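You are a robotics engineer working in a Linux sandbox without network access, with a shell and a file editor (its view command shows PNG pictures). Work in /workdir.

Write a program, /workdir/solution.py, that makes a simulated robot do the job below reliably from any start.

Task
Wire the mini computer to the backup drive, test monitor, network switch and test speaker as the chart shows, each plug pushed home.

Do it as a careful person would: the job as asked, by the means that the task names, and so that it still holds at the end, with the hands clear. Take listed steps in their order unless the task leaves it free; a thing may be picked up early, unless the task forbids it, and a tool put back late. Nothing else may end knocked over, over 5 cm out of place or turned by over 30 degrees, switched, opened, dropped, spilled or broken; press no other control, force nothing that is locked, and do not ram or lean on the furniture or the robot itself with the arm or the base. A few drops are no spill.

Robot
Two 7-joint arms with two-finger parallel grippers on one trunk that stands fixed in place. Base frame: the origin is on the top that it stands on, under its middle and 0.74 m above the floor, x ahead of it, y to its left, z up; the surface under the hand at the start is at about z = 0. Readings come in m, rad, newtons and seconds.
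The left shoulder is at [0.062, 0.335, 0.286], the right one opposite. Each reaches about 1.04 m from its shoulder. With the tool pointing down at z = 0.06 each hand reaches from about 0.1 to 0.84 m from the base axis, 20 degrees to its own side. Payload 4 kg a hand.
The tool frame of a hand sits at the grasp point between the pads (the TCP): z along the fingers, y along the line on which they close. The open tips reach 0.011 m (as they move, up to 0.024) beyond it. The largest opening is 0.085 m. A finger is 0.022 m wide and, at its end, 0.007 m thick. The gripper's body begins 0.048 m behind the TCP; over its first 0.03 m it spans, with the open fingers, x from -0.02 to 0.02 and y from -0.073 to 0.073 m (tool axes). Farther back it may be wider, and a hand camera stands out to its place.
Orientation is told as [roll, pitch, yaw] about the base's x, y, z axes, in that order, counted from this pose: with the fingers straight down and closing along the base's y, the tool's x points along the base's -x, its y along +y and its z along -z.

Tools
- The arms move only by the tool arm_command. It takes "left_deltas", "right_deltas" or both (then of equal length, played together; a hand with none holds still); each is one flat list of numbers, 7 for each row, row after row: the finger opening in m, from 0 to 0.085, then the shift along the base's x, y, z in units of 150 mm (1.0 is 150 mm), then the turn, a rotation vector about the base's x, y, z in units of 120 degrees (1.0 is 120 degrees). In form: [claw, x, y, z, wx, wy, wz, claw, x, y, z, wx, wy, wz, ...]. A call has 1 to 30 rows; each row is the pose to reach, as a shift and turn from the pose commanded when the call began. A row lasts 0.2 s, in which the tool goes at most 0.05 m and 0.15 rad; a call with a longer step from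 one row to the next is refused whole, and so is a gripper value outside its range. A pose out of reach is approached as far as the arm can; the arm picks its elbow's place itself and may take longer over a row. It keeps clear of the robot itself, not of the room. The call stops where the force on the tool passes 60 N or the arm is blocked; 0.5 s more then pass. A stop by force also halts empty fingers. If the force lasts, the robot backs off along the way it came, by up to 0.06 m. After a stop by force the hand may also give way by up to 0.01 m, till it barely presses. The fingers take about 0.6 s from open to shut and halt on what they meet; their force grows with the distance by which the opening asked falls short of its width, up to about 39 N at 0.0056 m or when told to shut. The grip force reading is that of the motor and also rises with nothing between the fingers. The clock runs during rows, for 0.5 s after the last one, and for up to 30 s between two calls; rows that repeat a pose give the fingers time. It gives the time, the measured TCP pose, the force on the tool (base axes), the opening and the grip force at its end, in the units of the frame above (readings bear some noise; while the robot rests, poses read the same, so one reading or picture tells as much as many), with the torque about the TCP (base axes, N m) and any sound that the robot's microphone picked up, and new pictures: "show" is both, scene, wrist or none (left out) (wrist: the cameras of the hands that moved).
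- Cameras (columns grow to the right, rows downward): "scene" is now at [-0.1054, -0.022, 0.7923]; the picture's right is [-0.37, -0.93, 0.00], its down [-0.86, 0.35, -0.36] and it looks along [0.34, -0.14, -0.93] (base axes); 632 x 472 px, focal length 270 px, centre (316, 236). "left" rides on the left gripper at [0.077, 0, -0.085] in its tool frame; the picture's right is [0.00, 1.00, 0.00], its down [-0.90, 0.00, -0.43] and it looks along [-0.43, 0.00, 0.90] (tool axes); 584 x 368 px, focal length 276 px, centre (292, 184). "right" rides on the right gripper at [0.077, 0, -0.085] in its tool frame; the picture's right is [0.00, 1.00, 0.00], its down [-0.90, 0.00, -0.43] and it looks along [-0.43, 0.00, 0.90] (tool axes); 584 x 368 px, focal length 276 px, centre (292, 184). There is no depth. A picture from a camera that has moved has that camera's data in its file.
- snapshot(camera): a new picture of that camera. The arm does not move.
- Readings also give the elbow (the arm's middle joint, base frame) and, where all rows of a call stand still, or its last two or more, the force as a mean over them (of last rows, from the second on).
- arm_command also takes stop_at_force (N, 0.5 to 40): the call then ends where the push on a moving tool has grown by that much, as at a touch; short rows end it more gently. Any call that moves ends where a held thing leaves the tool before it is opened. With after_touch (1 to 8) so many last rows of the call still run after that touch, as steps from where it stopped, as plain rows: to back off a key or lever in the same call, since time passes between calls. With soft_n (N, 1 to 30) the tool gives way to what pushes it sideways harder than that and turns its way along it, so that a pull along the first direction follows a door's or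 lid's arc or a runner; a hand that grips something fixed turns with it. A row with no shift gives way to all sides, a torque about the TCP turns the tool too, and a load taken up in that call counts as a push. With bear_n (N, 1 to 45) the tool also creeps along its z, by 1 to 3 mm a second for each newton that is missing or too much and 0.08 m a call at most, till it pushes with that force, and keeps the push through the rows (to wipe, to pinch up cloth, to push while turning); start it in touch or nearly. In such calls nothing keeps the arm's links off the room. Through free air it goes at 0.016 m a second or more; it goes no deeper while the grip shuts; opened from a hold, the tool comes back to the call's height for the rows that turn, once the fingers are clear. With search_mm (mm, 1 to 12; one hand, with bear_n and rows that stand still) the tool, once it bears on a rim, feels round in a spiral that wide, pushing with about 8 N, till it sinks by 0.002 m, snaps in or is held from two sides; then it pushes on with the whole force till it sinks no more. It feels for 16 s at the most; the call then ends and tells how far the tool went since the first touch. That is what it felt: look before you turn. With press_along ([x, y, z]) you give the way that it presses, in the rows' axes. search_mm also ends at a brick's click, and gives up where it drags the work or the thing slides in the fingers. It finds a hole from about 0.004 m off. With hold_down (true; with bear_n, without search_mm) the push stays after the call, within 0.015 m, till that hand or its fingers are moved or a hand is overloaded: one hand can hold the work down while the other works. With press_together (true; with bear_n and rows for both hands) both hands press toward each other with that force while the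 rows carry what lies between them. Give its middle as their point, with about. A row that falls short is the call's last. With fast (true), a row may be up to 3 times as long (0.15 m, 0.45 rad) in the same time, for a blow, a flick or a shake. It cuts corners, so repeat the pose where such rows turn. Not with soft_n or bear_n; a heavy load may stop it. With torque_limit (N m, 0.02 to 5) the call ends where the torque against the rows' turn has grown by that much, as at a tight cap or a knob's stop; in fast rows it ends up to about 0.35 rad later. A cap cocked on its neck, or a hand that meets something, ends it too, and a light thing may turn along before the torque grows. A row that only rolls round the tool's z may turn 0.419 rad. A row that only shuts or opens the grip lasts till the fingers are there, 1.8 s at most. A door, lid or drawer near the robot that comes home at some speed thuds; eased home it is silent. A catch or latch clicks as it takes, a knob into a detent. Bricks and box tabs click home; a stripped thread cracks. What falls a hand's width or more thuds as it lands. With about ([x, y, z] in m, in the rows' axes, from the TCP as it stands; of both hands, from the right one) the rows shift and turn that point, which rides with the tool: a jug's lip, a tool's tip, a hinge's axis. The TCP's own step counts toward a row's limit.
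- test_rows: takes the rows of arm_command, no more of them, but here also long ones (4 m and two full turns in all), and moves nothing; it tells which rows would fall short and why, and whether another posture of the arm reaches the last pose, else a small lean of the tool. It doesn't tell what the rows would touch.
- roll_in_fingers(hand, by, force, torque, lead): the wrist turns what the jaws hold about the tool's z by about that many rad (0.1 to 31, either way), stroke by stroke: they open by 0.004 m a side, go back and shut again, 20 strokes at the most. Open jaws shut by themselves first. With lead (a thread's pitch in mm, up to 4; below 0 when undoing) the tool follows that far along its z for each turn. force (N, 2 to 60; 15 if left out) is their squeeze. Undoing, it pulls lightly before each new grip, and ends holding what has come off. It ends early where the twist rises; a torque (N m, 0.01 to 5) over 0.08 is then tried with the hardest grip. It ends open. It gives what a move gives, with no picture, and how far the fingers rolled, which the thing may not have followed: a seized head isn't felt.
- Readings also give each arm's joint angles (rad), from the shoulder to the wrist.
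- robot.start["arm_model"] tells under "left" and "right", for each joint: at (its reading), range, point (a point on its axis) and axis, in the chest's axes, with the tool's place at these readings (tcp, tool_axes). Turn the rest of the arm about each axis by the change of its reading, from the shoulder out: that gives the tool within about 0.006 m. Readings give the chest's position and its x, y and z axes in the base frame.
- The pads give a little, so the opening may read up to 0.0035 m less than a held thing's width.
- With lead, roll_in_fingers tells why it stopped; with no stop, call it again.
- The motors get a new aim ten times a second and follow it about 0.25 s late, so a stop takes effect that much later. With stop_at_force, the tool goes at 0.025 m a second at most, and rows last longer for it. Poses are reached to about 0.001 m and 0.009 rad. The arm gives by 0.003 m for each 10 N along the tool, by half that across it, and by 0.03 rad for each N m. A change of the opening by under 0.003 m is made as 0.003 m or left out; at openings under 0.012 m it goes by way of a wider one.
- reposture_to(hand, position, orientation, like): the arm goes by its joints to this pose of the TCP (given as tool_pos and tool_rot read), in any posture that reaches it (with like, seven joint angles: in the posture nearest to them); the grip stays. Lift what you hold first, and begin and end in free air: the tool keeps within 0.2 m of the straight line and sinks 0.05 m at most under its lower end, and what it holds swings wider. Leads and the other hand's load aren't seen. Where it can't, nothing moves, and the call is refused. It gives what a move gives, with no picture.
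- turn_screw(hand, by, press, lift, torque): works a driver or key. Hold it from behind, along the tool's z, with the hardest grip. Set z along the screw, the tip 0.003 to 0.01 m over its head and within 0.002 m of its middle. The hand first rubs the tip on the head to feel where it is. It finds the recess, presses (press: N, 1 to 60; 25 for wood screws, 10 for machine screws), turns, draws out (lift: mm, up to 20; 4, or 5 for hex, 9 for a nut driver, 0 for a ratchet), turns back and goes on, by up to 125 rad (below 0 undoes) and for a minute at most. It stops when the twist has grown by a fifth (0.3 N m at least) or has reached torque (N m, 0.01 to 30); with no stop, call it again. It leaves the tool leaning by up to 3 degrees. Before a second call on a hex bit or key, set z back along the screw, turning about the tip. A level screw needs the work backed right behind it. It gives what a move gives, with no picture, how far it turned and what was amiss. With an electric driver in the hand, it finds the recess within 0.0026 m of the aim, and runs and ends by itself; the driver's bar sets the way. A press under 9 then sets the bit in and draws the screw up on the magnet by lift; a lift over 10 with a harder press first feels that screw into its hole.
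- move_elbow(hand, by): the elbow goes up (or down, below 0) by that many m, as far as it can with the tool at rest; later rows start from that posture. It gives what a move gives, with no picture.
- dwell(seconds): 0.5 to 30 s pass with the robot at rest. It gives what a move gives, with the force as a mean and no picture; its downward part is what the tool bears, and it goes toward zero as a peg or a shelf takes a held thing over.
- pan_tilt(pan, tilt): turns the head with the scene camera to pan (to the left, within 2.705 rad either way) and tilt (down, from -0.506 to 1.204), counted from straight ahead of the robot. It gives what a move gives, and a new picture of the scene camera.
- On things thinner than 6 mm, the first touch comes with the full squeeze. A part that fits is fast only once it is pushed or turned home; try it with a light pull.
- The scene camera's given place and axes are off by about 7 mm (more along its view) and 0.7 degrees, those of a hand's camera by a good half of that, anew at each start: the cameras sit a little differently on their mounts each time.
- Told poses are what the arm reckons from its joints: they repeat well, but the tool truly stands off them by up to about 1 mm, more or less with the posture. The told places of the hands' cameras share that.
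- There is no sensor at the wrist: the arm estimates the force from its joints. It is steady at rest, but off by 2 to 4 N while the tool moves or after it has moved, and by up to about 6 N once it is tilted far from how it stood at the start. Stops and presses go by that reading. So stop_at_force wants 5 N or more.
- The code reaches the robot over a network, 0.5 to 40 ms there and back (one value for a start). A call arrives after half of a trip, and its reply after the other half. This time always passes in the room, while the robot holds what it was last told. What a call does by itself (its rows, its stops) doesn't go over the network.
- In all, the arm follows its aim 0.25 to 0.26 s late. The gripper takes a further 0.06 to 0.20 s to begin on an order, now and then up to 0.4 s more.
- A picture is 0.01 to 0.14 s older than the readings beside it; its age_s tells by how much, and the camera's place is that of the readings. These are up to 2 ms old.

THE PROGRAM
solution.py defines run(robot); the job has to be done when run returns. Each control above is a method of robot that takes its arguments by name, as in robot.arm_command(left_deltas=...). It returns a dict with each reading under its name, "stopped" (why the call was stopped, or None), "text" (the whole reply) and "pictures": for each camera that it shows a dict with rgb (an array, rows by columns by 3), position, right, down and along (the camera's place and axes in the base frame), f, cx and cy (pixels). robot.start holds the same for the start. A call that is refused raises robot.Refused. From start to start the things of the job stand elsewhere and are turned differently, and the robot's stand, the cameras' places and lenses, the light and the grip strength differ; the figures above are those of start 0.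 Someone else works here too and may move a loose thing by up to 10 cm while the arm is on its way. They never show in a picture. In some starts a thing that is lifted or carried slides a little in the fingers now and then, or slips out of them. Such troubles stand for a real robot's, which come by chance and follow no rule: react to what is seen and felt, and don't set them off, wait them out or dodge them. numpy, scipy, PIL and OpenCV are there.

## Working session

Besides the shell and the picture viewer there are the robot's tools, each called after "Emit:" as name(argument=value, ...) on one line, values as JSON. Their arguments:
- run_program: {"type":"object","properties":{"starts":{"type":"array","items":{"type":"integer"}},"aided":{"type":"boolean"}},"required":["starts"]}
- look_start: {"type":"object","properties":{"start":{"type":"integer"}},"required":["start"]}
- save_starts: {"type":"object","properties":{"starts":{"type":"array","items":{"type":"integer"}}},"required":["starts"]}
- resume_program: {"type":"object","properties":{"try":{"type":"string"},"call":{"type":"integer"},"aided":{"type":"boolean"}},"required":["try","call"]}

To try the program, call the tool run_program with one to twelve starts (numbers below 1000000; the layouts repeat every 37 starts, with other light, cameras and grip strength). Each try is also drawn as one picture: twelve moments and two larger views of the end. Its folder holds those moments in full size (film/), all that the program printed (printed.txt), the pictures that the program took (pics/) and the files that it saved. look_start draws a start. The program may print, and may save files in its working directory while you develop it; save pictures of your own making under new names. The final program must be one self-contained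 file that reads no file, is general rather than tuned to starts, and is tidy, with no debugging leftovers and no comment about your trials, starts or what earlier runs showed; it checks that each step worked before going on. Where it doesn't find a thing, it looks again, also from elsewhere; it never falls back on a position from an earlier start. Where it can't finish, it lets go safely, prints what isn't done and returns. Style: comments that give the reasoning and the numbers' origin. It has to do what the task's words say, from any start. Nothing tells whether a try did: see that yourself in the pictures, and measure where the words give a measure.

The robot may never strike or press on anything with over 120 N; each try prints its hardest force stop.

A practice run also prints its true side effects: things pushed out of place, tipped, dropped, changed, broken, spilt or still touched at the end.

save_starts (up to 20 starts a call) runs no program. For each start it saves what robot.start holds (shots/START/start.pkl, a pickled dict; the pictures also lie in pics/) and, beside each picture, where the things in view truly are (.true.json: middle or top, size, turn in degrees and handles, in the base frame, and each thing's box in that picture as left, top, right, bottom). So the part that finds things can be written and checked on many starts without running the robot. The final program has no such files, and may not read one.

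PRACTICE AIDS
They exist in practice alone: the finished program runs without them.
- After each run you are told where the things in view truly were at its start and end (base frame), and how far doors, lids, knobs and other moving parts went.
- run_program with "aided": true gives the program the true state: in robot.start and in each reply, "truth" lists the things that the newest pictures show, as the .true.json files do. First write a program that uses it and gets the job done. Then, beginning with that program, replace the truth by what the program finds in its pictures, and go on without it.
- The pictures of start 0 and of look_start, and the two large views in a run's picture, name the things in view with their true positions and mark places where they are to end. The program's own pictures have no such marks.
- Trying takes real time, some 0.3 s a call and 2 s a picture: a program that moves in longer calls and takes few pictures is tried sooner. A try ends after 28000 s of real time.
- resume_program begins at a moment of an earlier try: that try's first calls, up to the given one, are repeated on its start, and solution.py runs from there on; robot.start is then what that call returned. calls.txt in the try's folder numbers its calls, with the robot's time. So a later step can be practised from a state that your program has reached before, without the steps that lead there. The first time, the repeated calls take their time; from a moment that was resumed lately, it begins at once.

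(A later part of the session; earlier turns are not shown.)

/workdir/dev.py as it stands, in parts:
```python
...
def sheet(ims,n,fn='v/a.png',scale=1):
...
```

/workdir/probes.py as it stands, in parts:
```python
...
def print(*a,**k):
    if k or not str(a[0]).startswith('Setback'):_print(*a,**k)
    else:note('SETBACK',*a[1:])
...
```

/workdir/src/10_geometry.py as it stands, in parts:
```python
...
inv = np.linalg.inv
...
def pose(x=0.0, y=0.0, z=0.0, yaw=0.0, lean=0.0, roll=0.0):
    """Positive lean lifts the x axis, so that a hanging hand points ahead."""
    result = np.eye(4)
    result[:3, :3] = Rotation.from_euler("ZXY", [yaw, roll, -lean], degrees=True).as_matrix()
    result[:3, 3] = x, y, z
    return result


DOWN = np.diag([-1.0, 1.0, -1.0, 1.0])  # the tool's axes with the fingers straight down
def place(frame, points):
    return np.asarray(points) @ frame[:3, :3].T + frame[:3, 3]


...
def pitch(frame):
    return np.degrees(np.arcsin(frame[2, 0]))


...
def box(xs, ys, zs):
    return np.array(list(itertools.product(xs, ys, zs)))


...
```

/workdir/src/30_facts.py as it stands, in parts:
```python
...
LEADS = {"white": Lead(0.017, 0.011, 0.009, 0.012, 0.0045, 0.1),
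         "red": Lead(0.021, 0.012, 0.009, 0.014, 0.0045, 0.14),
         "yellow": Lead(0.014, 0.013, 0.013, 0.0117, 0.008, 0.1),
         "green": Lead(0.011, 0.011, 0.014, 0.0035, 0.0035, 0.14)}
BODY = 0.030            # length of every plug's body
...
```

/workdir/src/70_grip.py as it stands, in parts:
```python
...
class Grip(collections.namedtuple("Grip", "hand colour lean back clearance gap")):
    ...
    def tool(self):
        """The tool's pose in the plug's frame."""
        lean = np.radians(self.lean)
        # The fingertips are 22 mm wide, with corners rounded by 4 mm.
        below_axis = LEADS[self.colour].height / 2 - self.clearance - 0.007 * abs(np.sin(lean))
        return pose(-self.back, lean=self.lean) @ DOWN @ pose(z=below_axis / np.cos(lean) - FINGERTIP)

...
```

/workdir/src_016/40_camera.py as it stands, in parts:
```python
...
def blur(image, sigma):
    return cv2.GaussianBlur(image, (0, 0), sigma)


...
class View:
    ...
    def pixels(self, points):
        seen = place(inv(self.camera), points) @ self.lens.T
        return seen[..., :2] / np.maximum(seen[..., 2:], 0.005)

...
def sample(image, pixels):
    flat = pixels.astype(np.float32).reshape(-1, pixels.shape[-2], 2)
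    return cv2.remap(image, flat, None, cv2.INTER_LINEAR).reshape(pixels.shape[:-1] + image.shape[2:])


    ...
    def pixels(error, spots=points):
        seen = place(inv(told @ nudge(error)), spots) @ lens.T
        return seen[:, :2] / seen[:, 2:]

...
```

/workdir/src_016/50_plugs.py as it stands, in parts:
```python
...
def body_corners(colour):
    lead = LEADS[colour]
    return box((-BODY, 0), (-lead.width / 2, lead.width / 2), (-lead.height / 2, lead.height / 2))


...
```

View /workdir/v/a.png

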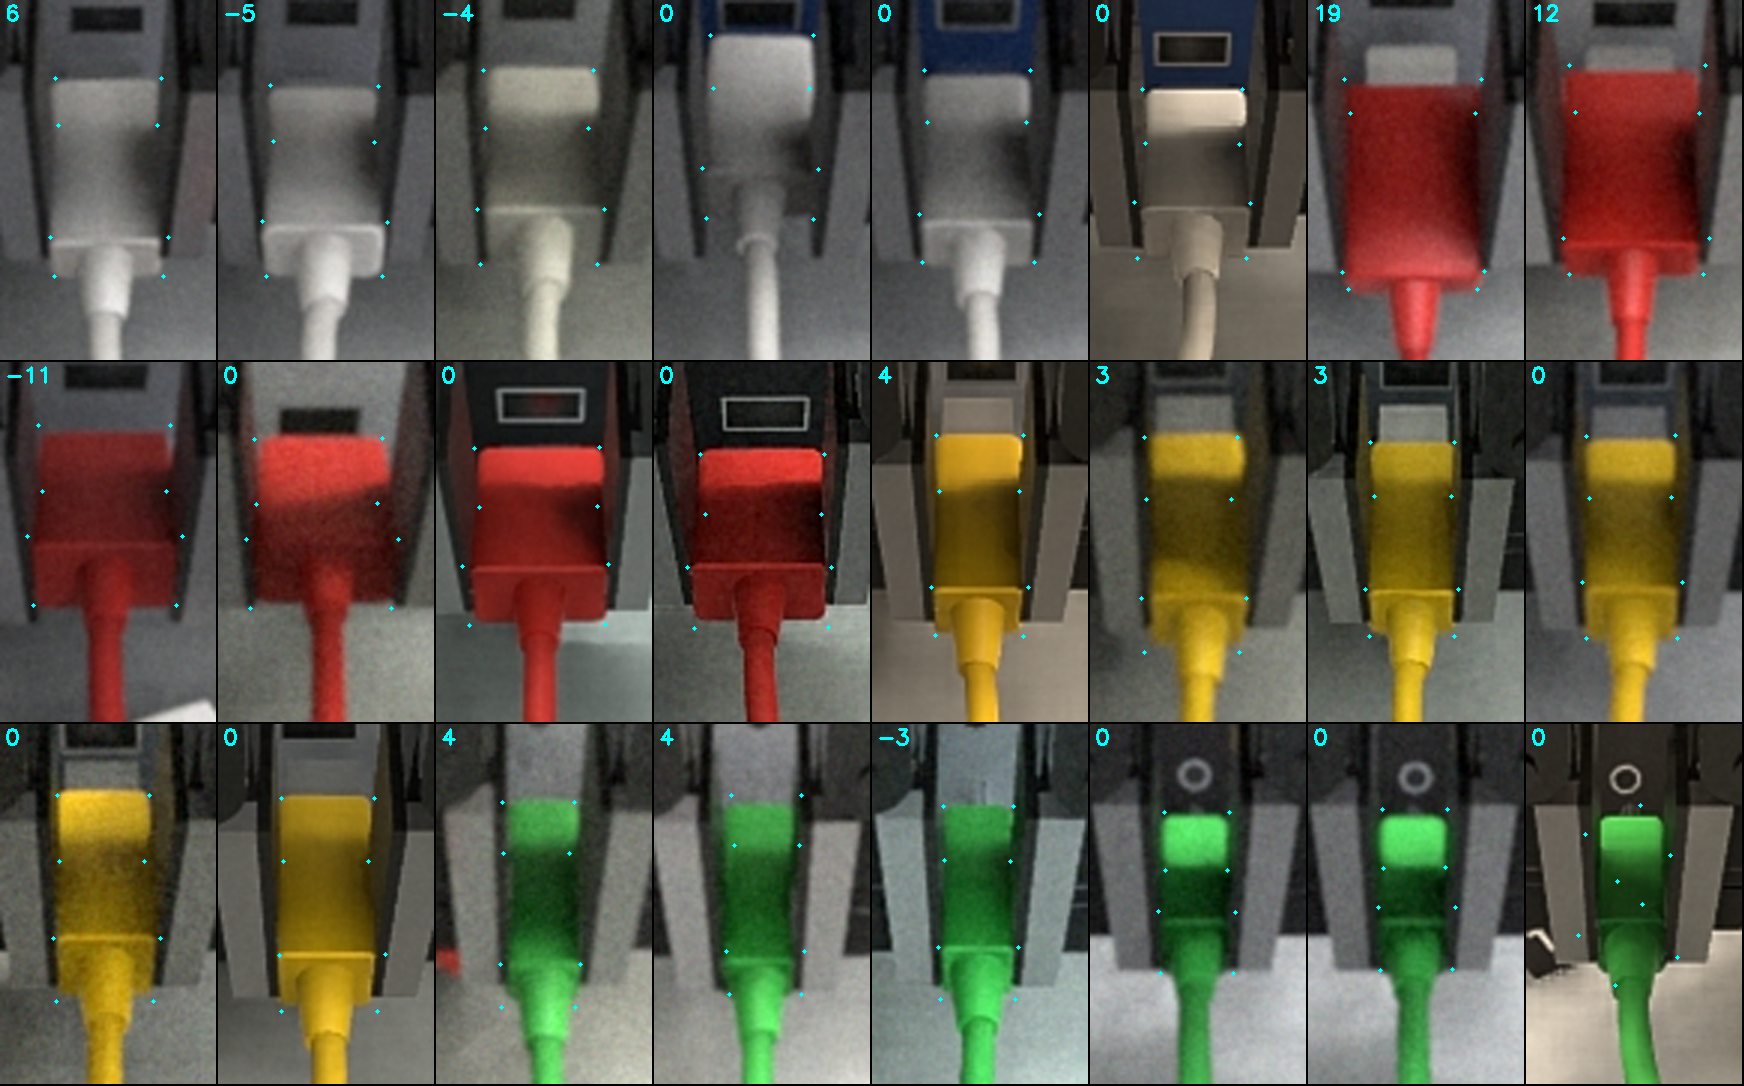

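```bash
cd /workdir && cat > t22.py <<'E'
from t21 import *
TINT={"white":(.6,.6,.6),"red":(1,-.5,-.5),"yellow":(.5,.5,-1),"green":(-.5,1,-.5)}
def maps(view,colour):
    slope = np.gradient(np.log(blur(view.rgb, 0.7) + 10), axis=0)
    tint=(slope@np.array(TINT[colour])).astype(np.float32)
    return -tint,-slope.mean(2),tint
# profile of each edge round its true place
import matplotlib;matplotlib.use('Agg');import matplotlib.pyplot as plt
fig,ax=plt.subplots(4,3,figsize=(16,12))
xs=np.arange(-.008,.008,.0002)
for i,c in enumerate(LEADS):
    lead=LEADS[c]
    for d in D:
        if d['colour']!=c:continue
        v=d['view'];M=maps(v,c)
        P=v.tool@d['held'];e=inv(P)@d['true'];P=P@pose(e[0,3],0,e[2,3],lean=pitch(e))
        mid=np.linspace(-.3,.3,7)
        for j,(x,s,ac) in enumerate([(0,1,mid),(-BODY,1,mid),(-BODY,-1,[-0.42, -0.38, -0.34, 0.34, 0.38, 0.42])]):
            pts=box(xs+x,np.multiply(ac,lead.width),[s*lead.height/2])
            ax[i,j].plot(xs*1000,sample(M[j],v.pixels(place(P,pts)).reshape(len(xs),-1,2)).mean(1),lw=.6)
            ax[i,j].set_title(c+' '+['front','rear top','rear bottom'][j]);ax[i,j].grid(True)
plt.tight_layout();plt.savefig('v/a.png',dpi=90)
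E
python3 t22.py
```

```text
Traceback (most recent call last):
  File "/workdir/t22.py", line 8, in <module>
    import matplotlib;matplotlib.use('Agg');import matplotlib.pyplot as plt
    ^^^^^^^^^^^^^^^^^
ModuleNotFoundError: No module named 'matplotlib'
```

View /workdir/v/a.png

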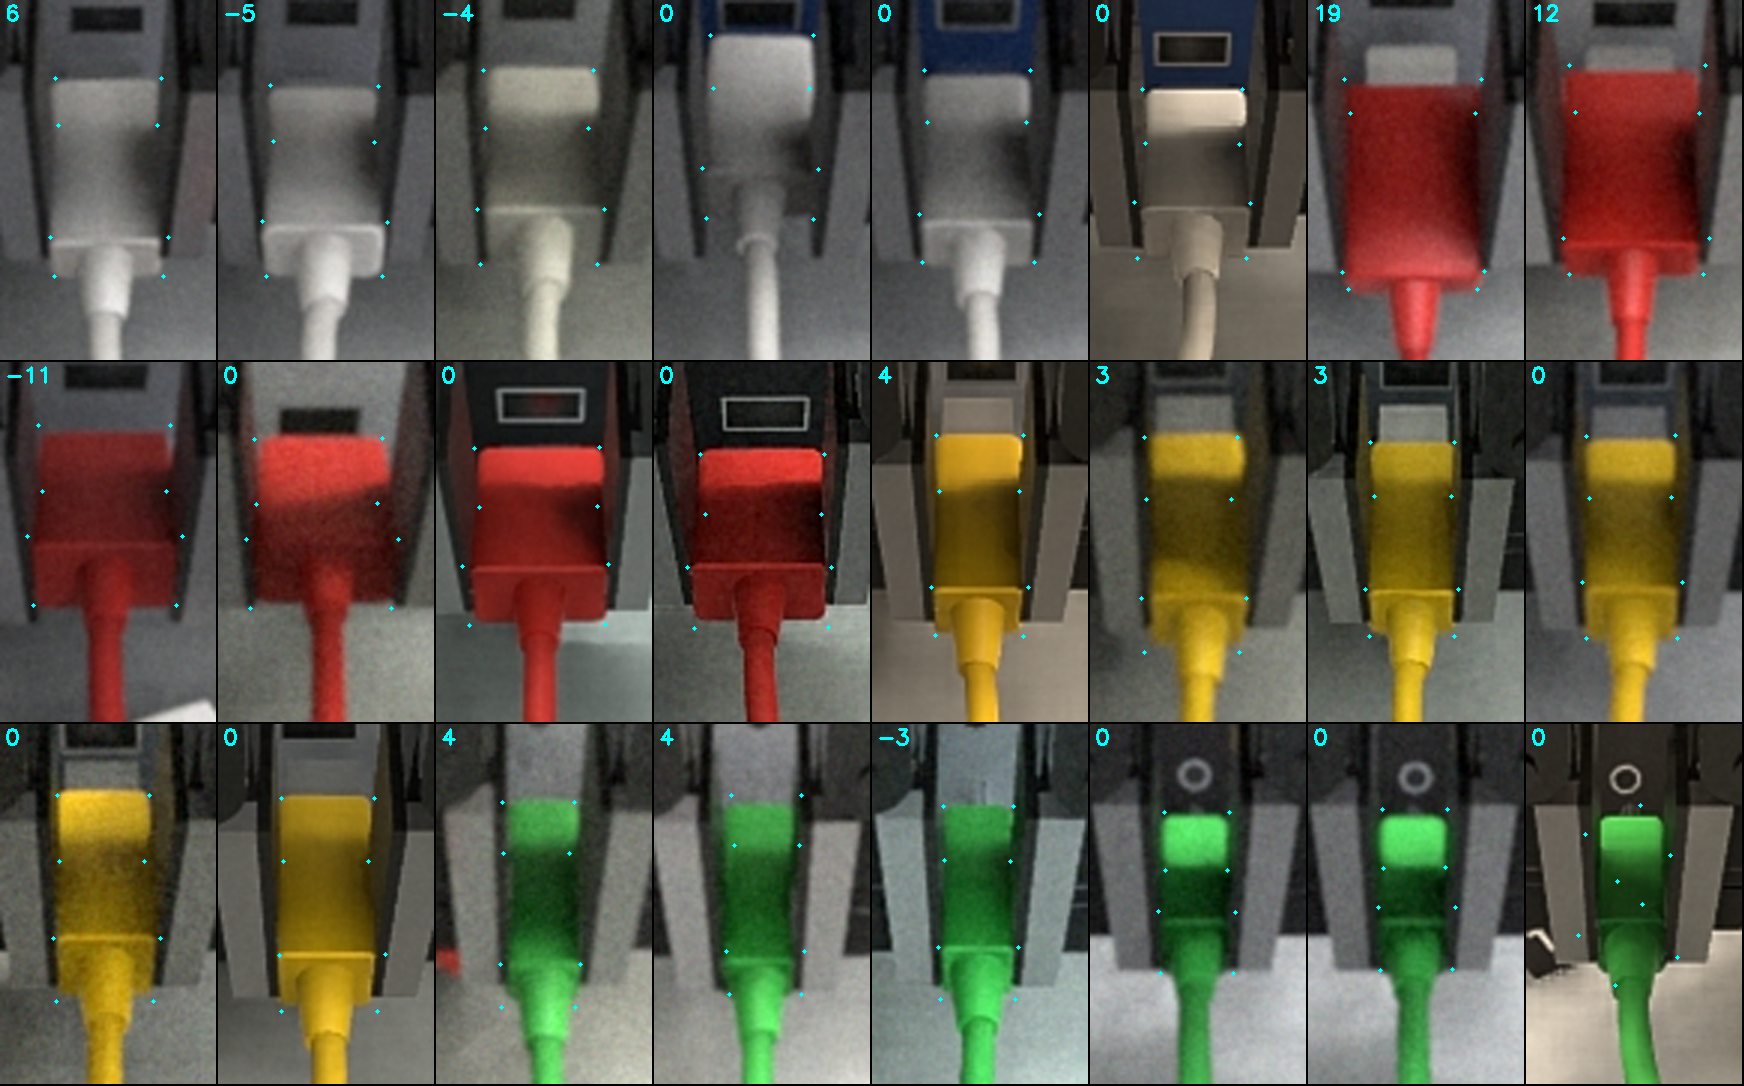

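```bash
cd /workdir && cat > t22.py <<'E'
from t21 import *
TINT={"white":(.6,.6,.6),"red":(1,-.5,-.5),"yellow":(.5,.5,-1),"green":(-.5,1,-.5)}
def maps(view,colour):
    slope = np.gradient(np.log(blur(view.rgb, 0.7) + 10), axis=0)
    tint=(slope@np.array(TINT[colour])).astype(np.float32)
    return -tint,-slope.mean(2),tint
xs=np.arange(-.008,.008,.0002);ims=[]
for i,c in enumerate(LEADS):
    lead=LEADS[c];R=[[],[],[]]
    for d in D:
        if d['colour']!=c:continue
        v=d['view'];M=maps(v,c)
        P=v.tool@d['held'];e=inv(P)@d['true'];P=P@pose(e[0,3],0,e[2,3],lean=pitch(e))
        mid=np.linspace(-.3,.3,7)
        for j,(x,s,ac) in enumerate([(0,1,mid),(-BODY,1,mid),(-BODY,-1,[-0.42, -0.38, -0.34, 0.34, 0.38, 0.42])]):
            pts=box(xs+x,np.multiply(ac,lead.width),[s*lead.height/2])
            R[j].append(sample(M[j],v.pixels(place(P,pts)).reshape(len(xs),-1,2)).mean(1))
    for j in range(3):
        A=np.array(R[j]);w=np.abs(xs)<.003;pk=xs[w][np.abs(A[:,w]).argmax(1)]*1000 if j==2 else xs[w][A[:,w].argmax(1)]*1000
        print(c,j,'peak at %.2f sd %.2f'%(np.median(pk),pk.std()),'height',np.percentile(A[:,w].max(1),[0,10,50,90]))
        im=np.clip(128+A*(1500 if j==1 else 500),0,255);im=cv2.resize(im.astype(np.uint8),None,fx=4,fy=4,interpolation=0);im[::8,160]=0;ims.append(im)
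sheet(ims,3)
E
python3 t22.py
```

```text
white 0 peak at 0.30 sd 0.98 height [0.224 0.261 0.424 0.663]
white 1 peak at 0.20 sd 0.89 height [0.022 0.058 0.096 0.142]
white 2 peak at 0.40 sd 0.78 height [-0.002  0.033  0.235  0.346]
red 0 peak at 0.20 sd 1.22 height [0.202 0.225 0.261 0.3  ]
red 1 peak at 0.20 sd 1.16 height [0.002 0.046 0.104 0.165]
red 2 peak at 0.50 sd 0.78 height [0.163 0.224 0.287 0.324]
yellow 0 peak at -0.50 sd 0.95 height [0.244 0.248 0.272 0.303]
yellow 1 peak at 0.20 sd 0.94 height [0.031 0.075 0.145 0.243]
yellow 2 peak at 1.00 sd 0.58 height [0.231 0.235 0.276 0.324]
green 0 peak at 0.40 sd 1.42 height [0.139 0.151 0.182 0.228]
green 1 peak at -0.00 sd 0.94 height [0.069 0.077 0.129 0.268]
green 2 peak at 1.20 sd 0.75 height [0.08  0.086 0.112 0.141]
```

View /workdir/v/a.png

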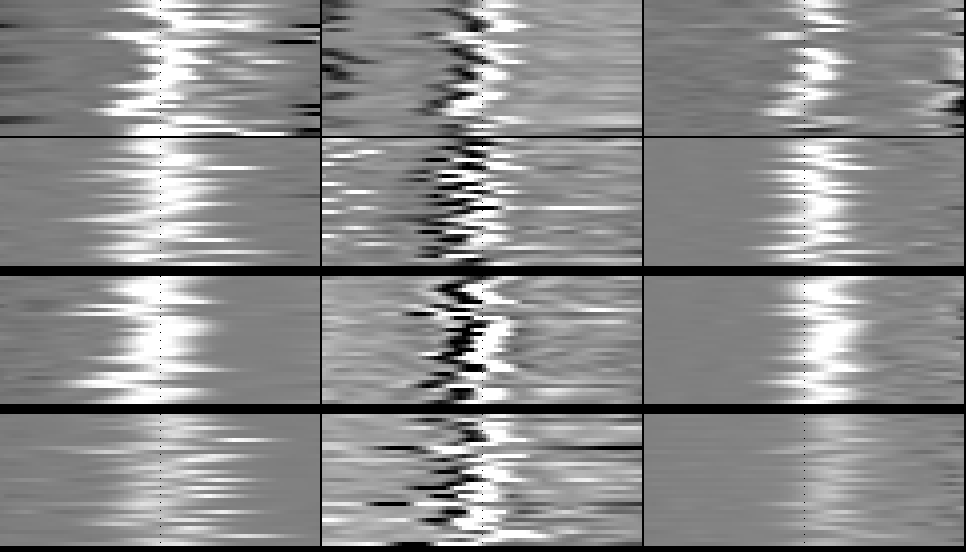

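```bash
cd /workdir && cat > t22.py <<'E'
from t21 import *
TINT={"white":(.6,.6,.6),"red":(1,-.5,-.5),"yellow":(.5,.5,-1),"green":(-.5,1,-.5)}
def held_fit(view, colour, held, pivot, off=(0,0,.0006),sig=2.5,prior=25,floor=.01):
    lead = LEADS[colour]
    slope = np.gradient(np.log(blur(view.rgb, 0.7) + 10), axis=0)
    tint=slope@np.float32(TINT[colour])
    shifts, leans = np.arange(-0.02, 0.014, 0.00025), np.arange(-24, 24.1, 0.5)
    turns = np.array([pose(pivot, lean=lean) @ pose(-pivot) for lean in leans])
    def along_edge(image, x, side, across):
        edge = box([x], np.multiply(across, lead.width), [side * lead.height / 2])
        points = np.array([place(turn, edge) for turn in turns])[:, None] + np.outer(shifts, [1, 0, 0])[:, None]
        strength = np.clip(sample(image, view.pixels(place(view.tool @ held, points))).mean(2), 0, None)
        return ndimage.gaussian_filter1d(strength, sig, axis=1)+floor
    middle = np.linspace(-0.3, 0.3, 7)
    match = np.cbrt(along_edge(-tint, off[0], 1, middle) * along_edge(-slope.mean(2), -BODY+off[1], 1, middle)
                    * along_edge(np.abs(tint) if colour=='white' else tint, -BODY+off[2], -1, [-0.42, -0.38, -0.34, 0.34, 0.38, 0.42]))
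    i,j=np.unravel_index((match/(1+(leans[:,None]/prior)**2)).argmax(),match.shape)
    return held@pose(shifts[j])@turns[i],match[i,j]
if __name__=='__main__':
  for kw in ({},dict(prior=50),dict(sig=1.5,prior=50)):
    print(kw)
    for c in LEADS:
        R=[]
        for d in D:
            if d['colour']!=c:continue
            v=d['view']
            h,m=held_fit(v,c,d['held'],-.02,**kw);P=v.tool@h;e=inv(P)@d['true']
            R.append((pitch(d['true']),pitch(P)-pitch(d['true']),*(e[[0,2],3]*1000),m))
        R=np.array(R);print(c,len(R),'med',np.median(R,0)[1:].round(2),'sd',R.std(0)[1:].round(2),'minmatch',R[:,4].min().round(3))
        print('   err',*np.sort(R[:,1]).round(0).astype(int)); print('   tilted',[tuple(r[:4].round(1).tolist()) for r in R if abs(r[0])>3.5])
E
python3 t22.py
```

```text
{}
white 34 med [ 0.   -0.14 -0.1   0.15] sd [3.48 3.37 0.56 0.03] minmatch 0.106
   err -2 -1 -1 -1 -1 -1 -1 -1 -1 -1 -1 0 0 0 0 0 0 0 0 0 0 0 0 0 0 0 0 1 1 1 1 10 10 15
   tilted [(-4.0, 9.9, -11.1, -0.6), (6.0, -2.3, 1.6, -1.0), (-5.0, 14.9, -12.1, -1.0), (4.0, -1.1, 1.0, -0.5), (4.0, -1.0, 0.9, -0.3)]
red 32 med [-0.03 -0.27 -0.03  0.16] sd [4.69 1.45 1.27 0.03] minmatch 0.074
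   err -22 -5 -3 -2 -2 -2 -1 -1 -1 -1 -1 -1 0 0 0 0 0 0 0 1 1 1 2 2 2 2 2 2 2 2 3 10
   tilted [(-10.0, 1.1, -4.6, 3.5), (-11.0, 1.0, -3.7, 3.2), (12.0, -5.4, 2.8, -0.9), (4.0, 0.4, 1.4, -0.6), (19.0, -22.2, 2.1, 2.1)]
yellow 32 med [-0.59  0.02  0.18  0.18] sd [0.96 0.58 0.52 0.03] minmatch 0.125
   err -4 -2 -2 -2 -2 -2 -2 -2 -1 -1 -1 -1 -1 -1 -1 -1 -1 0 0 0 0 0 0 0 0 0 0 0 0 0 0 1
   tilted [(4.0, -1.6, 1.0, -0.7)]
green 33 med [ 0.   -0.43  0.06  0.12] sd [1.62 1.06 0.59 0.03] minmatch 0.09
   err -3 -3 -1 -1 -1 -1 -1 -1 -1 -1 -1 0 0 0 0 0 0 1 2 2 2 2 2 2 2 2 2 2 2 2 3 3 3
   tilted [(4.0, -2.6, -0.4, 0.4), (4.0, -2.6, 1.8, 0.2)]
{'prior': 50}
white 34 med [ 0.03 -0.26 -0.13  0.15] sd [4.81 3.59 0.78 0.03] minmatch 0.107
   err -2 -1 -1 -1 -1 -1 -1 -1 -1 0 0 0 0 0 0 0 0 0 0 0 0 0 0 0 0 0 1 1 1 1 10 11 16 19
   tilted [(-4.0, 10.4, -11.1, -0.7), (6.0, -1.8, 1.6, -1.2), (-5.0, 15.9, -12.2, -1.1), (4.0, -1.1, 1.0, -0.5), (4.0, -0.5, 0.9, -0.4)]
red 32 med [-0.03 -0.27 -0.03  0.16] sd [5.04 1.44 1.44 0.03] minmatch 0.074
   err -23 -4 -4 -3 -2 -2 -1 -1 -1 -1 -1 -1 -1 -1 0 0 0 0 0 0 1 1 2 2 2 2 2 2 2 2 3 14
   tilted [(-10.0, 0.6, -4.6, 3.6), (-11.0, 0.5, -3.7, 3.3), (12.0, -4.4, 2.6, -1.2), (4.0, 0.4, 1.4, -0.6), (19.0, -22.7, 2.1, 2.3)]
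yellow 32 med [-0.59  0.02  0.18  0.18] sd [1.06 0.57 0.56 0.03] minmatch 0.125
   err -5 -3 -2 -2 -2 -2 -2 -1 -1 -1 -1 -1 -1 -1 -1 -1 -1 0 0 0 0 0 0 0 0 0 0 0 0 0 0 1
   tilted [(4.0, -1.1, 1.0, -0.9)]
green 33 med [ 0.   -0.43  0.06  0.12] sd [1.68 1.08 0.61 0.03] minmatch 0.09
   err -3 -2 -1 -1 -1 -1 -1 -1 -1 -1 -1 -1 0 0 0 0 0 1 2 2 2 2 2 2 2 2 2 2 2 2 3 3 3
   tilted [(4.0, -2.1, -0.4, 0.2), (4.0, -2.6, 1.8, 0.2)]
{'sig': 1.5, 'prior': 50}
white 34 med [ 0.03 -0.26 -0.13  0.18] sd [4.82 3.59 0.78 0.04] minmatch 0.116
   err -2 -1 -1 -1 -1 -1 -1 -1 -1 0 0 0 0 0 0 0 0 0 0 0 0 0 0 0 0 0 0 1 1 1 10 11 16 19
   tilted [(-4.0, 10.4, -10.8, -0.8), (6.0, -1.8, 1.6, -1.2), (-5.0, 15.9, -12.2, -1.1), (4.0, -1.1, 1.0, -0.5), (4.0, -0.5, 0.9, -0.4)]
red 32 med [ 0.19 -0.27 -0.04  0.19] sd [5.02 1.45 1.45 0.04] minmatch 0.077
   err -23 -4 -3 -2 -2 -2 -1 -1 -1 -1 -1 -1 0 0 0 0 0 0 0 1 1 2 2 2 2 2 2 2 2 2 3 14
   tilted [(-10.0, 0.6, -4.6, 3.6), (-11.0, 0.5, -3.7, 3.3), (12.0, -4.4, 2.8, -1.3), (4.0, 0.9, 1.4, -0.8), (19.0, -22.7, 2.1, 2.3)]
yellow 32 med [-0.53  0.02  0.18  0.2 ] sd [0.98 0.58 0.56 0.04] minmatch 0.133
   err -4 -2 -2 -2 -2 -2 -1 -1 -1 -1 -1 -1 -1 -1 -1 -1 0 0 0 0 0 0 0 0 0 0 0 0 0 1 1 1
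   tilted [(4.0, -0.6, 0.7, -1.0)]
green 33 med [ 0.33 -0.43  0.02  0.13] sd [1.6  1.08 0.58 0.03] minmatch 0.099
   err -3 -2 -1 -1 -1 -1 -1 -1 -1 -1 0 0 0 0 0 0 0 1 2 2 2 2 2 2 2 2 2 2 2 2 3 3 3
   tilted [(4.0, -1.6, -0.4, 0.0), (4.0, -2.6, 1.8, 0.2)]
```

```bash
cd /workdir && cat > t22.py <<'E'
from t21 import *
TINT={"white":(.6,.6,.6),"red":(1,-.5,-.5),"yellow":(.5,.5,-1),"green":(-.5,1,-.5)}
def held_fit(view, colour, held, pivot, off=(0,0,.0006),sig=2,prior=30,floor=.03,neg=.3,sp=.03):
    lead = LEADS[colour]
    slope = np.gradient(np.log(blur(view.rgb, 0.7) + 10), axis=0)
    tint=slope@np.float32(TINT[colour])
    shifts, leans = np.arange(-0.02, 0.014, 0.00025), np.arange(-24, 24.1, 0.5)
    turns = np.array([pose(pivot, lean=lean) @ pose(-pivot) for lean in leans])
    def along_edge(image, x, side, across):
        edge = box([x], np.multiply(across, lead.width), [side * lead.height / 2])
        points = np.array([place(turn, edge) for turn in turns])[:, None] + np.outer(shifts, [1, 0, 0])[:, None]
        strength = np.clip(sample(image, view.pixels(place(view.tool @ held, points))).mean(2), 0, None)
        return ndimage.gaussian_filter1d(strength, sig, axis=1)
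    middle = np.linspace(-0.3, 0.3, 7)
    match = np.cbrt(along_edge(-tint, off[0], 1, middle) * (floor+along_edge(-slope.mean(2), -BODY+off[1], 1, middle))
                    * along_edge(np.maximum(tint,-neg*tint), -BODY+off[2], -1, [-0.42, -0.38, -0.34, 0.34, 0.38, 0.42]))
    i,j=np.unravel_index((match/(1+(leans[:,None]/prior)**2+(shifts/sp)**2)).argmax(),match.shape)
    return held@pose(shifts[j])@turns[i],match[i,j]
if __name__=='__main__':
  for kw in ({},dict(prior=45),dict(prior=45,floor=.06)):
    print(kw)
    for c in LEADS:
        R=[]
        for d in D:
            if d['colour']!=c:continue
            v=d['view']
            h,m=held_fit(v,c,d['held'],-.02,**kw);P=v.tool@h;e=inv(P)@d['true']
            R.append((pitch(d['true']),pitch(P)-pitch(d['true']),*(e[[0,2],3]*1000),m))
            if abs(R[-1][1])>5:print('    !',d['run'],d['n'],np.round(R[-1],2))
        R=np.array(R);print(c,len(R),'med',np.median(R,0)[1:].round(2),'sd',R.std(0)[1:].round(2),'minmatch',R[:,4].min().round(3),'err',*np.sort(R[:,1]).round(0).astype(int)[[0,1,2,-3,-2,-1]])
E
python3 t22.py
```

```text
{}
    ! 016_start5 560 [ -4.    10.44 -10.83  -0.75   0.12]
white 34 med [ 0.   -0.09 -0.1   0.17] sd [1.91 2.04 0.58 0.04] minmatch 0.101 err -2 -1 -1 1 1 10
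    ! 016_start0 236 [ 0.   10.44  0.82 -3.23  0.12]
    ! 017_start14 311 [ 19.   -22.17   2.14   2.14   0.13]
red 32 med [-0.03 -0.25 -0.04  0.18] sd [4.66 1.43 1.27 0.03] minmatch 0.105 err -22 -5 -3 2 3 10
yellow 32 med [-0.59  0.02  0.18  0.2 ] sd [0.98 0.59 0.54 0.03] minmatch 0.147 err -4 -2 -2 0 1 1
green 33 med [ 0.33 -0.43  0.03  0.12] sd [1.62 1.07 0.59 0.03] minmatch 0.096 err -3 -2 -1 3 3 3
{'prior': 45}
    ! 016_start5 560 [ -4.    10.94 -10.84  -0.83   0.12]
white 34 med [ 0.   -0.09 -0.1   0.17] sd [1.97 2.04 0.6  0.04] minmatch 0.101 err -2 -1 -1 1 1 11
    ! 016_start0 236 [ 0.   13.44  0.63 -4.32  0.13]
    ! 017_start14 311 [ 19.   -22.67   2.12   2.33   0.13]
red 32 med [-0.03 -0.25 -0.04  0.18] sd [4.96 1.43 1.4  0.03] minmatch 0.105 err -23 -4 -3 2 3 13
yellow 32 med [-0.59  0.02  0.18  0.2 ] sd [1.01 0.58 0.56 0.03] minmatch 0.147 err -4 -3 -2 0 1 1
green 33 med [ 0.33 -0.43  0.03  0.12] sd [1.63 1.07 0.59 0.03] minmatch 0.096 err -3 -2 -1 3 3 3
{'prior': 45, 'floor': 0.06}
    ! 016_start5 560 [ -4.    10.94 -10.59  -0.87   0.14]
white 34 med [ 0.09 -0.08 -0.1   0.18] sd [1.97 2.   0.57 0.04] minmatch 0.123 err -2 -1 -1 1 1 11
    ! 016_start0 236 [ 0.   11.94  0.73 -3.78  0.14]
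    ! 017_start14 311 [ 19.   -21.17   2.42   1.76   0.14]
red 32 med [-0.03 -0.25 -0.04  0.2 ] sd [4.64 1.45 1.31 0.03] minmatch 0.133 err -21 -5 -3 2 3 12
yellow 32 med [-0.59  0.02  0.18  0.21] sd [1.03 0.58 0.56 0.03] minmatch 0.168 err -4 -3 -2 0 1 1
green 33 med [ 0.   -0.43  0.06  0.13] sd [1.64 1.07 0.59 0.03] minmatch 0.104 err -3 -2 -1 3 3 3
```

```bash
cd /workdir && cat > t23.py <<'E'
from t22 import *
ims=[]
for d in D:
    if (d['run'],d['n']) not in [('016_start5',560),('016_start0',236),('017_start14',311)] and not (d['colour']=='red' and abs(pitch(d['true']))>9):continue
    v=d['view'];c=d['colour'];u0,v0=v.pixels(place(v.tool@d['held'],[-.015,0,0])).astype(int)
    h,m=held_fit(v,c,d['held'],-.02,prior=45)
    im=cv2.resize(v.rgb[v0-62:v0+58,u0-36:u0+36],None,fx=4,fy=4,interpolation=cv2.INTER_CUBIC)
    im=np.clip(im*(220/np.percentile(im,99.5)),0,255).astype(np.uint8)
    for T,col in((d['true'],(0,255,255)),(v.tool@h,(255,255,0))):
        for p in v.pixels(place(T,body_corners(c))):cv2.circle(im,tuple(((p-[u0-36,v0-62]+.5)*4).astype(int).tolist()),2,col,-1)
    im=im[::-1,::-1].copy();cv2.putText(im,'%.0f'%pitch(d['true']),(5,20),0,.7,(0,255,255),2);ims.append(im)
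    print(d['run'],d['n'],'true in held',ps(inv(v.tool@d['held'])@d['true']),'tool in true',ps(inv(d['true'])@v.tool@DOWN))
sheet(ims,6)
E
python3 t23.py
```

```text
016_start0 236 true in held (-0.2 0.0 0.6 | y-0.1 l0.1 r0.2) tool in true (-16.0 0.0 19.2 | y0.1 l-10.1 r-0.2)
016_start5 560 true in held (0.2 0.4 0.3 | y-0.3 l-3.9 r-0.1) tool in true (-23.2 -0.6 18.2 | y0.3 l8.9 r0.1)
015_start14 195 true in held (-2.7 -0.4 1.1 | y-0.1 l-10.1 r-0.1) tool in true (-22.0 0.3 15.1 | y0.1 l15.0 r0.1)
015_start14 228 true in held (1.3 -0.0 0.3 | y-0.1 l-11.0 r0.0) tool in true (-26.1 0.0 14.5 | y0.1 l16.1 r-0.0)
017_start4 293 true in held (0.8 -1.1 1.7 | y-0.3 l11.9 r0.1) tool in true (-18.6 1.0 22.0 | y0.3 l-6.8 r0.0)
017_start14 311 true in held (-0.8 -0.1 1.0 | y-0.1 l19.2 r-0.2) tool in true (-12.5 0.0 22.7 | y0.0 l-19.2 r0.3)
```

View /workdir/v/a.png

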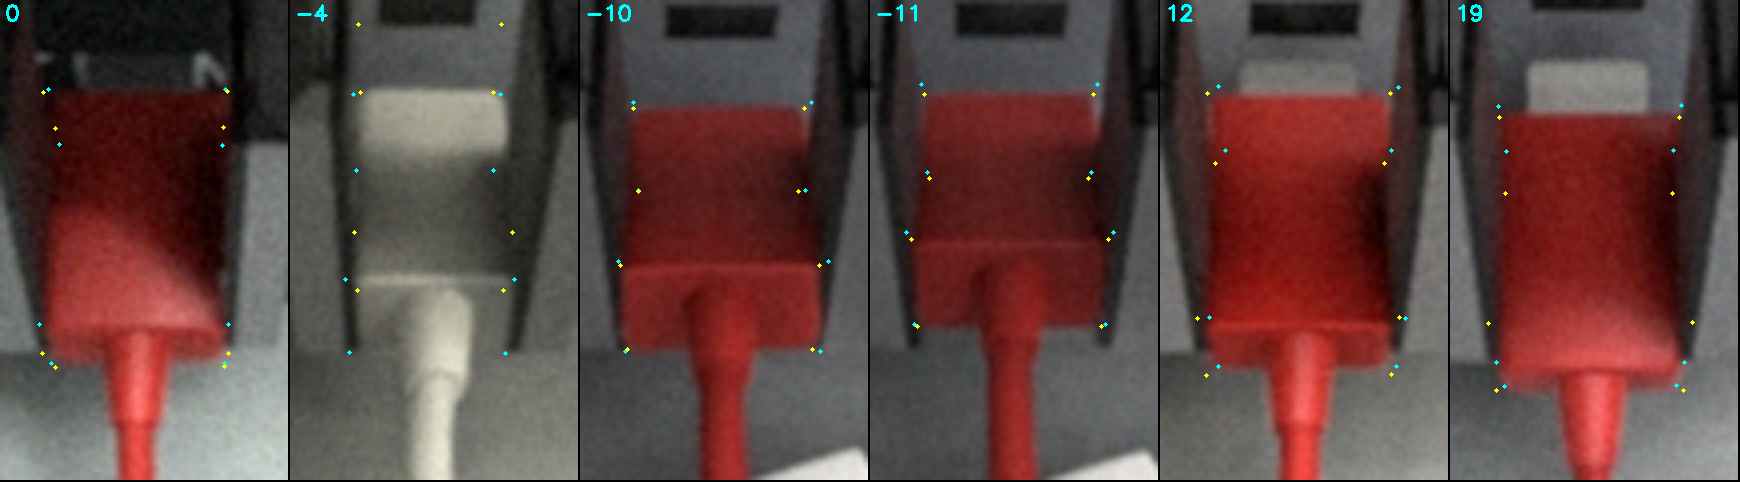

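```bash
cd /workdir && cat > t22.py <<'E'
from t21 import *
TINT={"white":(.6,.6,.6),"red":(1,-.5,-.5),"yellow":(.5,.5,-1),"green":(-.5,1,-.5)}
def held_fit(view, colour, held, pivot, off=(0,0,.0006,-.0012),sig=2,prior=45,floor=.02,fw=.04,sp=.025,fall=1):
    lead = LEADS[colour]
    slope = np.gradient(np.log(blur(view.rgb, 0.7) + 10), axis=0)
    tint=slope@np.float32(TINT[colour]);light=slope.mean(2)
    shifts, leans = np.arange(-0.02, 0.014, 0.00025), np.arange(-24, 24.1, 0.5)
    turns = np.array([pose(pivot, lean=lean) @ pose(-pivot) for lean in leans])
    def along_edge(image, x, side, across):
        edge = box([x], np.multiply(across, lead.width), [side * lead.height / 2])
        points = np.array([place(turn, edge) for turn in turns])[:, None] + np.outer(shifts, [1, 0, 0])[:, None]
        strength = np.clip(sample(image, view.pixels(place(view.tool @ held, points))).mean(2), 0, None)
        return ndimage.gaussian_filter1d(strength, sig, axis=1)
    middle = np.linspace(-0.3, 0.3, 7)
    match = np.cbrt(along_edge(-tint, off[0], 1, middle) * (floor+along_edge(-light, -BODY+off[1], 1, middle)+fall*along_edge(light, -BODY+off[3], 1, middle))
                    * (fw*(colour=='white')+along_edge(tint, -BODY+off[2], -1, [-0.42, -0.38, -0.34, 0.34, 0.38, 0.42])))
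    i,j=np.unravel_index((match/(1+(leans[:,None]/prior)**2+(shifts/sp)**2)).argmax(),match.shape)
    return held@pose(shifts[j])@turns[i],match[i,j]
if __name__=='__main__':
  for kw in ({},dict(prior=70),dict(prior=70,floor=.005),dict(prior=70,fall=.6)):
    print(kw)
    for c in LEADS:
        R=[]
        for d in D:
            if d['colour']!=c:continue
            v=d['view']
            h,m=held_fit(v,c,d['held'],-.02,**kw);P=v.tool@h;e=inv(P)@d['true']
            R.append((pitch(d['true']),pitch(P)-pitch(d['true']),*(e[[0,2],3]*1000),m))
            if abs(R[-1][1])>4.5:print('    !',d['run'],d['n'],np.round(R[-1],2))
        R=np.array(R);print(c,len(R),'med',np.median(R,0)[1:].round(2),'sd',R.std(0)[1:].round(2),'minmatch',R[:,4].min().round(3),'err',*np.sort(R[:,1]).round(0).astype(int)[[0,1,2,-3,-2,-1]])
E
python3 t22.py
```

```text
{}
white 34 med [ 0.22 -0.09 -0.09  0.19] sd [0.72 1.   0.59 0.04] minmatch 0.107 err -2 -1 -1 1 1 1
    ! 016_start0 236 [ 0.   -4.56 -0.55  2.15  0.15]
    ! 017_start14 311 [ 19.   -22.67   2.12   2.33   0.12]
red 32 med [-0.03 -0.23 -0.11  0.2 ] sd [4.45 1.38 1.26 0.04] minmatch 0.12 err -23 -5 -4 3 3 4
yellow 32 med [-0.5   0.03  0.05  0.22] sd [0.73 0.61 0.46 0.04] minmatch 0.158 err -3 -1 -1 1 1 1
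green 33 med [ 0.   -0.43  0.03  0.13] sd [1.7  1.08 0.6  0.03] minmatch 0.093 err -3 -2 -1 3 3 3
{'prior': 70}
    ! 016_start5 560 [-4.   22.44 -8.11 -3.68  0.14]
    ! 017_start14 626 [ 0.   18.5   3.46 -7.74  0.1 ]
white 34 med [ 0.22 -0.07 -0.1   0.19] sd [4.85 1.76 1.53 0.04] minmatch 0.104 err -2 -1 -1 1 19 22
    ! 016_start0 236 [ 0.   -4.56 -0.55  2.15  0.15]
    ! 017_start14 311 [ 19.   -22.67   2.12   2.33   0.12]
red 32 med [-0.03 -0.23 -0.11  0.2 ] sd [4.45 1.38 1.26 0.04] minmatch 0.12 err -23 -5 -4 3 3 4
yellow 32 med [-0.5   0.03  0.05  0.22] sd [0.73 0.61 0.46 0.04] minmatch 0.158 err -3 -1 -1 1 1 1
green 33 med [ 0.   -0.43  0.03  0.13] sd [1.7  1.08 0.6  0.03] minmatch 0.093 err -3 -2 -1 3 3 3
{'prior': 70, 'floor': 0.005}
    ! 016_start5 560 [-4.   22.44 -8.11 -3.68  0.14]
    ! 017_start14 626 [ 0.   19.    3.39 -7.95  0.09]
white 34 med [ 0.22 -0.07 -0.09  0.18] sd [4.92 1.75 1.56 0.04] minmatch 0.092 err -2 -1 -1 1 19 22
    ! 016_start0 236 [ 0.   -4.56 -0.55  2.15  0.14]
    ! 017_start14 311 [ 19.   -12.67   3.68  -1.71   0.11]
red 32 med [-0.03 -0.23 -0.18  0.19] sd [3.02 1.5  1.24 0.04] minmatch 0.113 err -13 -5 -4 3 3 4
yellow 32 med [-0.5   0.03  0.05  0.21] sd [0.68 0.63 0.44 0.04] minmatch 0.147 err -2 -1 -1 1 1 1
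green 33 med [ 0.   -0.43  0.03  0.12] sd [1.66 1.08 0.6  0.03] minmatch 0.087 err -2 -2 -1 3 3 3
{'prior': 70, 'fall': 0.6}
    ! 016_start5 560 [-4.   22.44 -8.11 -3.68  0.14]
    ! 017_start14 626 [ 0.   18.5   3.46 -7.74  0.1 ]
white 34 med [ 0.06 -0.07 -0.1   0.19] sd [4.87 1.76 1.54 0.04] minmatch 0.104 err -2 -1 -1 1 19 22
    ! 016_start0 236 [ 0.   -4.56 -0.55  2.15  0.13]
    ! 017_start14 311 [ 19.   -22.67   2.12   2.33   0.12]
red 32 med [-0.03 -0.25 -0.11  0.19] sd [4.45 1.39 1.26 0.03] minmatch 0.12 err -23 -5 -4 2 3 4
yellow 32 med [-0.5   0.02  0.16  0.21] sd [0.78 0.61 0.47 0.03] minmatch 0.148 err -3 -2 -2 1 1 1
green 33 med [ 0.   -0.43  0.03  0.13] sd [1.66 1.06 0.6  0.03] minmatch 0.092 err -3 -2 -1 3 3 3
```

```bash
cd /workdir && cat > t23.py <<'E'
from t21 import *
for d in D:
    v=d['view'];e=inv(v.tool@d['held'])@d['true']
    if abs(pitch(e))>1.8 or abs(e[2,3])>.0012 or abs(e[0,3])>.002:print(d['run'][1:3],d['run'][9:],d['n'],d['colour'],'x%.1f z%.1f p%.1f'%(e[0,3]*1000,e[2,3]*1000,pitch(e)),'zmid %.1f'%((e@pose(-.02))[2,3]*1000),'lean %.0f'%pitch(inv(d['held'])@DOWN))
E
python3 t23.py; grep -h "^HELD" runs/017_start14/out.txt runs/017_start4/out.txt | cut -c1-120
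```

```text
16 0 271 yellow x-5.2 z0.1 p-0.0 zmid 0.1 lean 5
16 0 407 green x6.5 z1.4 p-0.2 zmid 1.4 lean 10
16 1 286 yellow x2.0 z0.5 p0.0 zmid 0.5 lean 5
16 1 328 green x-1.9 z0.3 p-3.0 zmid 1.3 lean 5
16 3 223 white x-4.4 z0.8 p0.0 zmid 0.8 lean 5
16 3 445 yellow x-3.3 z0.4 p0.1 zmid 0.4 lean 5
16 4 235 yellow x-4.5 z-0.2 p-0.1 zmid -0.2 lean 5
16 4 390 green x-4.5 z1.2 p1.0 zmid 0.8 lean 20
16 5 281 yellow x0.2 z0.2 p4.1 zmid -1.2 lean 5
16 5 384 yellow x-1.7 z0.4 p3.0 zmid -0.6 lean 5
16 5 560 white x0.2 z0.3 p-3.9 zmid 1.7 lean 5
16 5 992 green x-1.4 z0.9 p4.1 zmid -0.5 lean 5
16 7 121 white x-0.7 z-0.5 p2.0 zmid -1.2 lean 5
16 7 149 red x-1.9 z0.3 p2.0 zmid -0.4 lean 5
16 7 277 yellow x-0.9 z0.7 p3.0 zmid -0.3 lean 5
16 9 370 green x-3.6 z-0.2 p-0.1 zmid -0.2 lean 20
15 14 71 white x0.2 z0.3 p5.8 zmid -1.7 lean 5
15 14 195 red x-2.7 z1.1 p-10.1 zmid 4.6 lean 5
15 14 228 red x1.3 z0.3 p-11.0 zmid 4.1 lean 5
15 14 322 green x-1.1 z-0.2 p-3.0 zmid 0.8 lean 5
15 14 645 white x-2.9 z0.4 p-4.9 zmid 2.1 lean 5
15 17 199 red x-0.7 z0.2 p2.0 zmid -0.5 lean 5
15 17 511 green x-3.9 z1.2 p0.9 zmid 0.9 lean 20
17 3 384 yellow x-2.8 z0.0 p-0.0 zmid 0.0 lean 5
17 4 95 yellow x-4.8 z0.7 p-0.0 zmid 0.7 lean 5
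17 4 138 green x0.8 z0.8 p4.1 zmid -0.6 lean 5
17 4 293 red x0.8 z1.7 p11.9 zmid -2.4 lean 5
17 4 506 yellow x2.4 z0.1 p0.1 zmid 0.0 lean 10
17 5 110 white x-1.4 z-0.3 p-3.0 zmid 0.7 lean 5
17 5 199 red x3.5 z0.3 p-0.0 zmid 0.3 lean 20
17 5 252 red x-0.1 z1.1 p4.1 zmid -0.4 lean 15
17 5 370 green x-2.1 z-0.1 p0.1 zmid -0.1 lean 5
17 14 106 white x0.5 z0.6 p4.1 zmid -0.9 lean 5
17 14 311 red x-0.8 z1.0 p19.2 zmid -5.6 lean -0
17 14 414 red x-1.3 z-1.6 p3.1 zmid -2.7 lean 15
17 14 626 white x9.7 z0.1 p-0.0 zmid 0.1 lean 5
17 14 652 white x7.4 z0.8 p4.0 zmid -0.6 lean 5
HELD (-0.2 0.0 0.0 | y-0.0 l0.1 r0.0) true (-0.3 -0.2 -0.0 | y-0.0 l-0.0 r0.1)
HELD (0.3 0.0 0.1 | y-0.0 l0.0 r0.0) true (0.1 -1.1 0.5 | y-0.4 l0.0 r0.0)
HELD (-0.2 0.0 -0.4 | y-0.0 l0.1 r0.0) true (-0.6 -0.8 0.5 | y0.2 l0.0 r-0.0)
HELD (0.3 0.0 -0.2 | y-0.0 l0.0 r0.0) true (1.0 0.1 0.5 | y0.1 l0.0 r-0.1)
HELD (-0.1 0.0 -0.2 | y-0.0 l-0.1 r0.0) true (-0.3 -0.5 0.5 | y0.1 l-0.0 r0.0)
HELD (0.1 0.0 0.7 | y-0.0 l0.0 r0.0) true (0.0 -1.0 0.0 | y-0.3 l0.0 r-0.2)
HELD (-0.2 0.0 0.1 | y-0.0 l-0.1 r0.0) true (2.9 -0.3 -6.0 | y-0.3 l0.0 r-0.1)
HELD (0.8 0.0 0.0 | y-0.0 l-0.2 r0.0) true (2.5 -0.6 -6.0 | y-0.1 l-0.0 r0.1)
HELD (0.3 0.0 -0.0 | y-0.0 l0.2 r0.0) true (-0.5 1.0 -0.0 | y-0.2 l0.0 r-0.1)
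HELD (0.2 0.0 -0.3 | y-0.0 l0.0 r0.0) true (-0.3 0.4 0.5 | y0.8 l0.0 r0.2)
HELD (-0.0 0.0 -1.0 | y-0.0 l-0.0 r0.0) true (0.3 0.3 0.5 | y-1.1 l-0.0 r0.1)
HELD (0.2 0.0 -0.2 | y-0.0 l0.2 r0.0) true (0.7 0.1 0.5 | y-0.8 l0.0 r-0.1)
HELD (0.2 0.0 -0.3 | y-0.0 l0.1 r0.0) true (-1.0 -0.1 0.5 | y0.2 l0.0 r0.1)
HELD (-0.2 0.0 0.3 | y-0.0 l0.1 r0.0) true (0.3 -0.4 0.5 | y-0.1 l0.0 r-0.1)
HELD (0.3 0.0 0.0 | y-0.0 l0.1 r0.0) true (1.5 -0.3 0.5 | y0.1 l0.0 r-0.1)
HELD (0.2 0.0 -0.2 | y-0.0 l0.1 r0.0) true (0.4 -1.0 0.5 | y-0.4 l0.0 r-0.1)
HELD (0.2 0.0 -0.3 | y-0.0 l-0.2 r0.0) true (10.0 -0.6 0.5 | y-1.2 l-0.0 r-0.0)
HELD (0.2 0.0 -0.4 | y-0.0 l0.1 r0.0) true (0.1 0.1 0.5 | y-0.3 l0.0 r-0.1)
HELD (0.1 0.0 0.2 | y-0.0 l0.1 r0.0) true (7.0 -1.2 0.5 | y-1.1 l0.0 r-0.1)
HELD (-0.0 0.0 -0.7 | y-0.0 l0.1 r0.0) true (2.6 -0.5 -6.0 | y-0.1 l0.0 r0.0)
HELD (0.2 0.0 0.2 | y-0.0 l0.1 r0.0) true (2.8 0.3 -6.0 | y0.9 l0.0 r-0.0)
HELD (0.6 0.0 -0.0 | y-0.0 l0.2 r0.0) true (2.4 -0.4 -6.0 | y-0.1 l0.0 r0.0)
HELD (-0.2 0.0 -0.2 | y-0.0 l0.2 r0.0) true (2.7 -0.1 -5.0 | y-0.3 l0.0 r-0.1)
HELD (-0.0 0.0 -0.3 | y-0.0 l0.1 r0.0) true (2.9 -0.3 -5.0 | y-0.2 l0.0 r-0.2)
HELD (0.3 0.0 -0.1 | y-0.0 l0.0 r0.0) true (2.9 -0.4 -5.0 | y-0.2 l0.0 r0.0)
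HELD (0.5 0.0 -0.9 | y-0.0 l-0.1 r0.0) true (1.7 -0.3 0.5 | y0.3 l-0.0 r0.0)
HELD (0.2 0.0 -0.2 | y-0.0 l-0.2 r0.0) true (-5.0 -1.1 0.5 | y0.8 l-0.0 r-0.1)
HELD (0.3 0.0 0.5 | y-0.0 l0.1 r0.0) true (0.5 -0.9 0.5 | y-0.2 l0.0 r-0.1)
HELD (-0.1 0.0 0.0 | y-0.0 l-0.1 r0.0) true (1.1 -0.8 0.0 | y0.4 l-0.0 r-0.2)
HELD (0.1 0.0 -2.8 | y-0.0 l0.0 r0.0) true (1.4 -0.8 0.5 | y-0.4 l-0.0 r0.2)
HELD (-0.6 0.0 -0.2 | y-0.0 l-0.2 r0.0) true (0.8 -0.3 0.5 | y0.7 l0.0 r0.1)
HELD (0.2 0.0 0.1 | y-0.0 l-0.1 r0.0) true (0.8 -0.8 -0.0 | y-0.4 l-0.0 r0.1)
HELD (0.5 0.0 -0.0 | y-0.0 l-0.1 r0.0) true (2.3 -1.0 -2.0 | y-1.0 l0.0 r-0.3)
HELD (0.4 0.0 -0.3 | y-0.0 l-0.0 r0.0) true (1.1 -1.1 -0.0 | y0.2 l0.0 r0.2)
HELD (0.2 0.0 -0.1 | y-0.0 l0.1 r0.0) true (1.6 -0.5 0.5 | y0.3 l0.0 r0.1)
HELD (-0.2 0.0 -0.7 | y-0.0 l-0.0 r0.0) true (2.5 -0.8 0.5 | y-0.8 l-0.0 r-0.0)
HELD (0.3 0.0 -0.3 | y-0.0 l0.1 r0.0) true (-0.8 -0.8 0.5 | y0.1 l-0.0 r-0.1)
HELD (0.0 0.0 -0.2 | y-0.0 l-0.2 r0.0) true (0.0 -0.9 0.5 | y0.1 l-0.0 r0.1)
```

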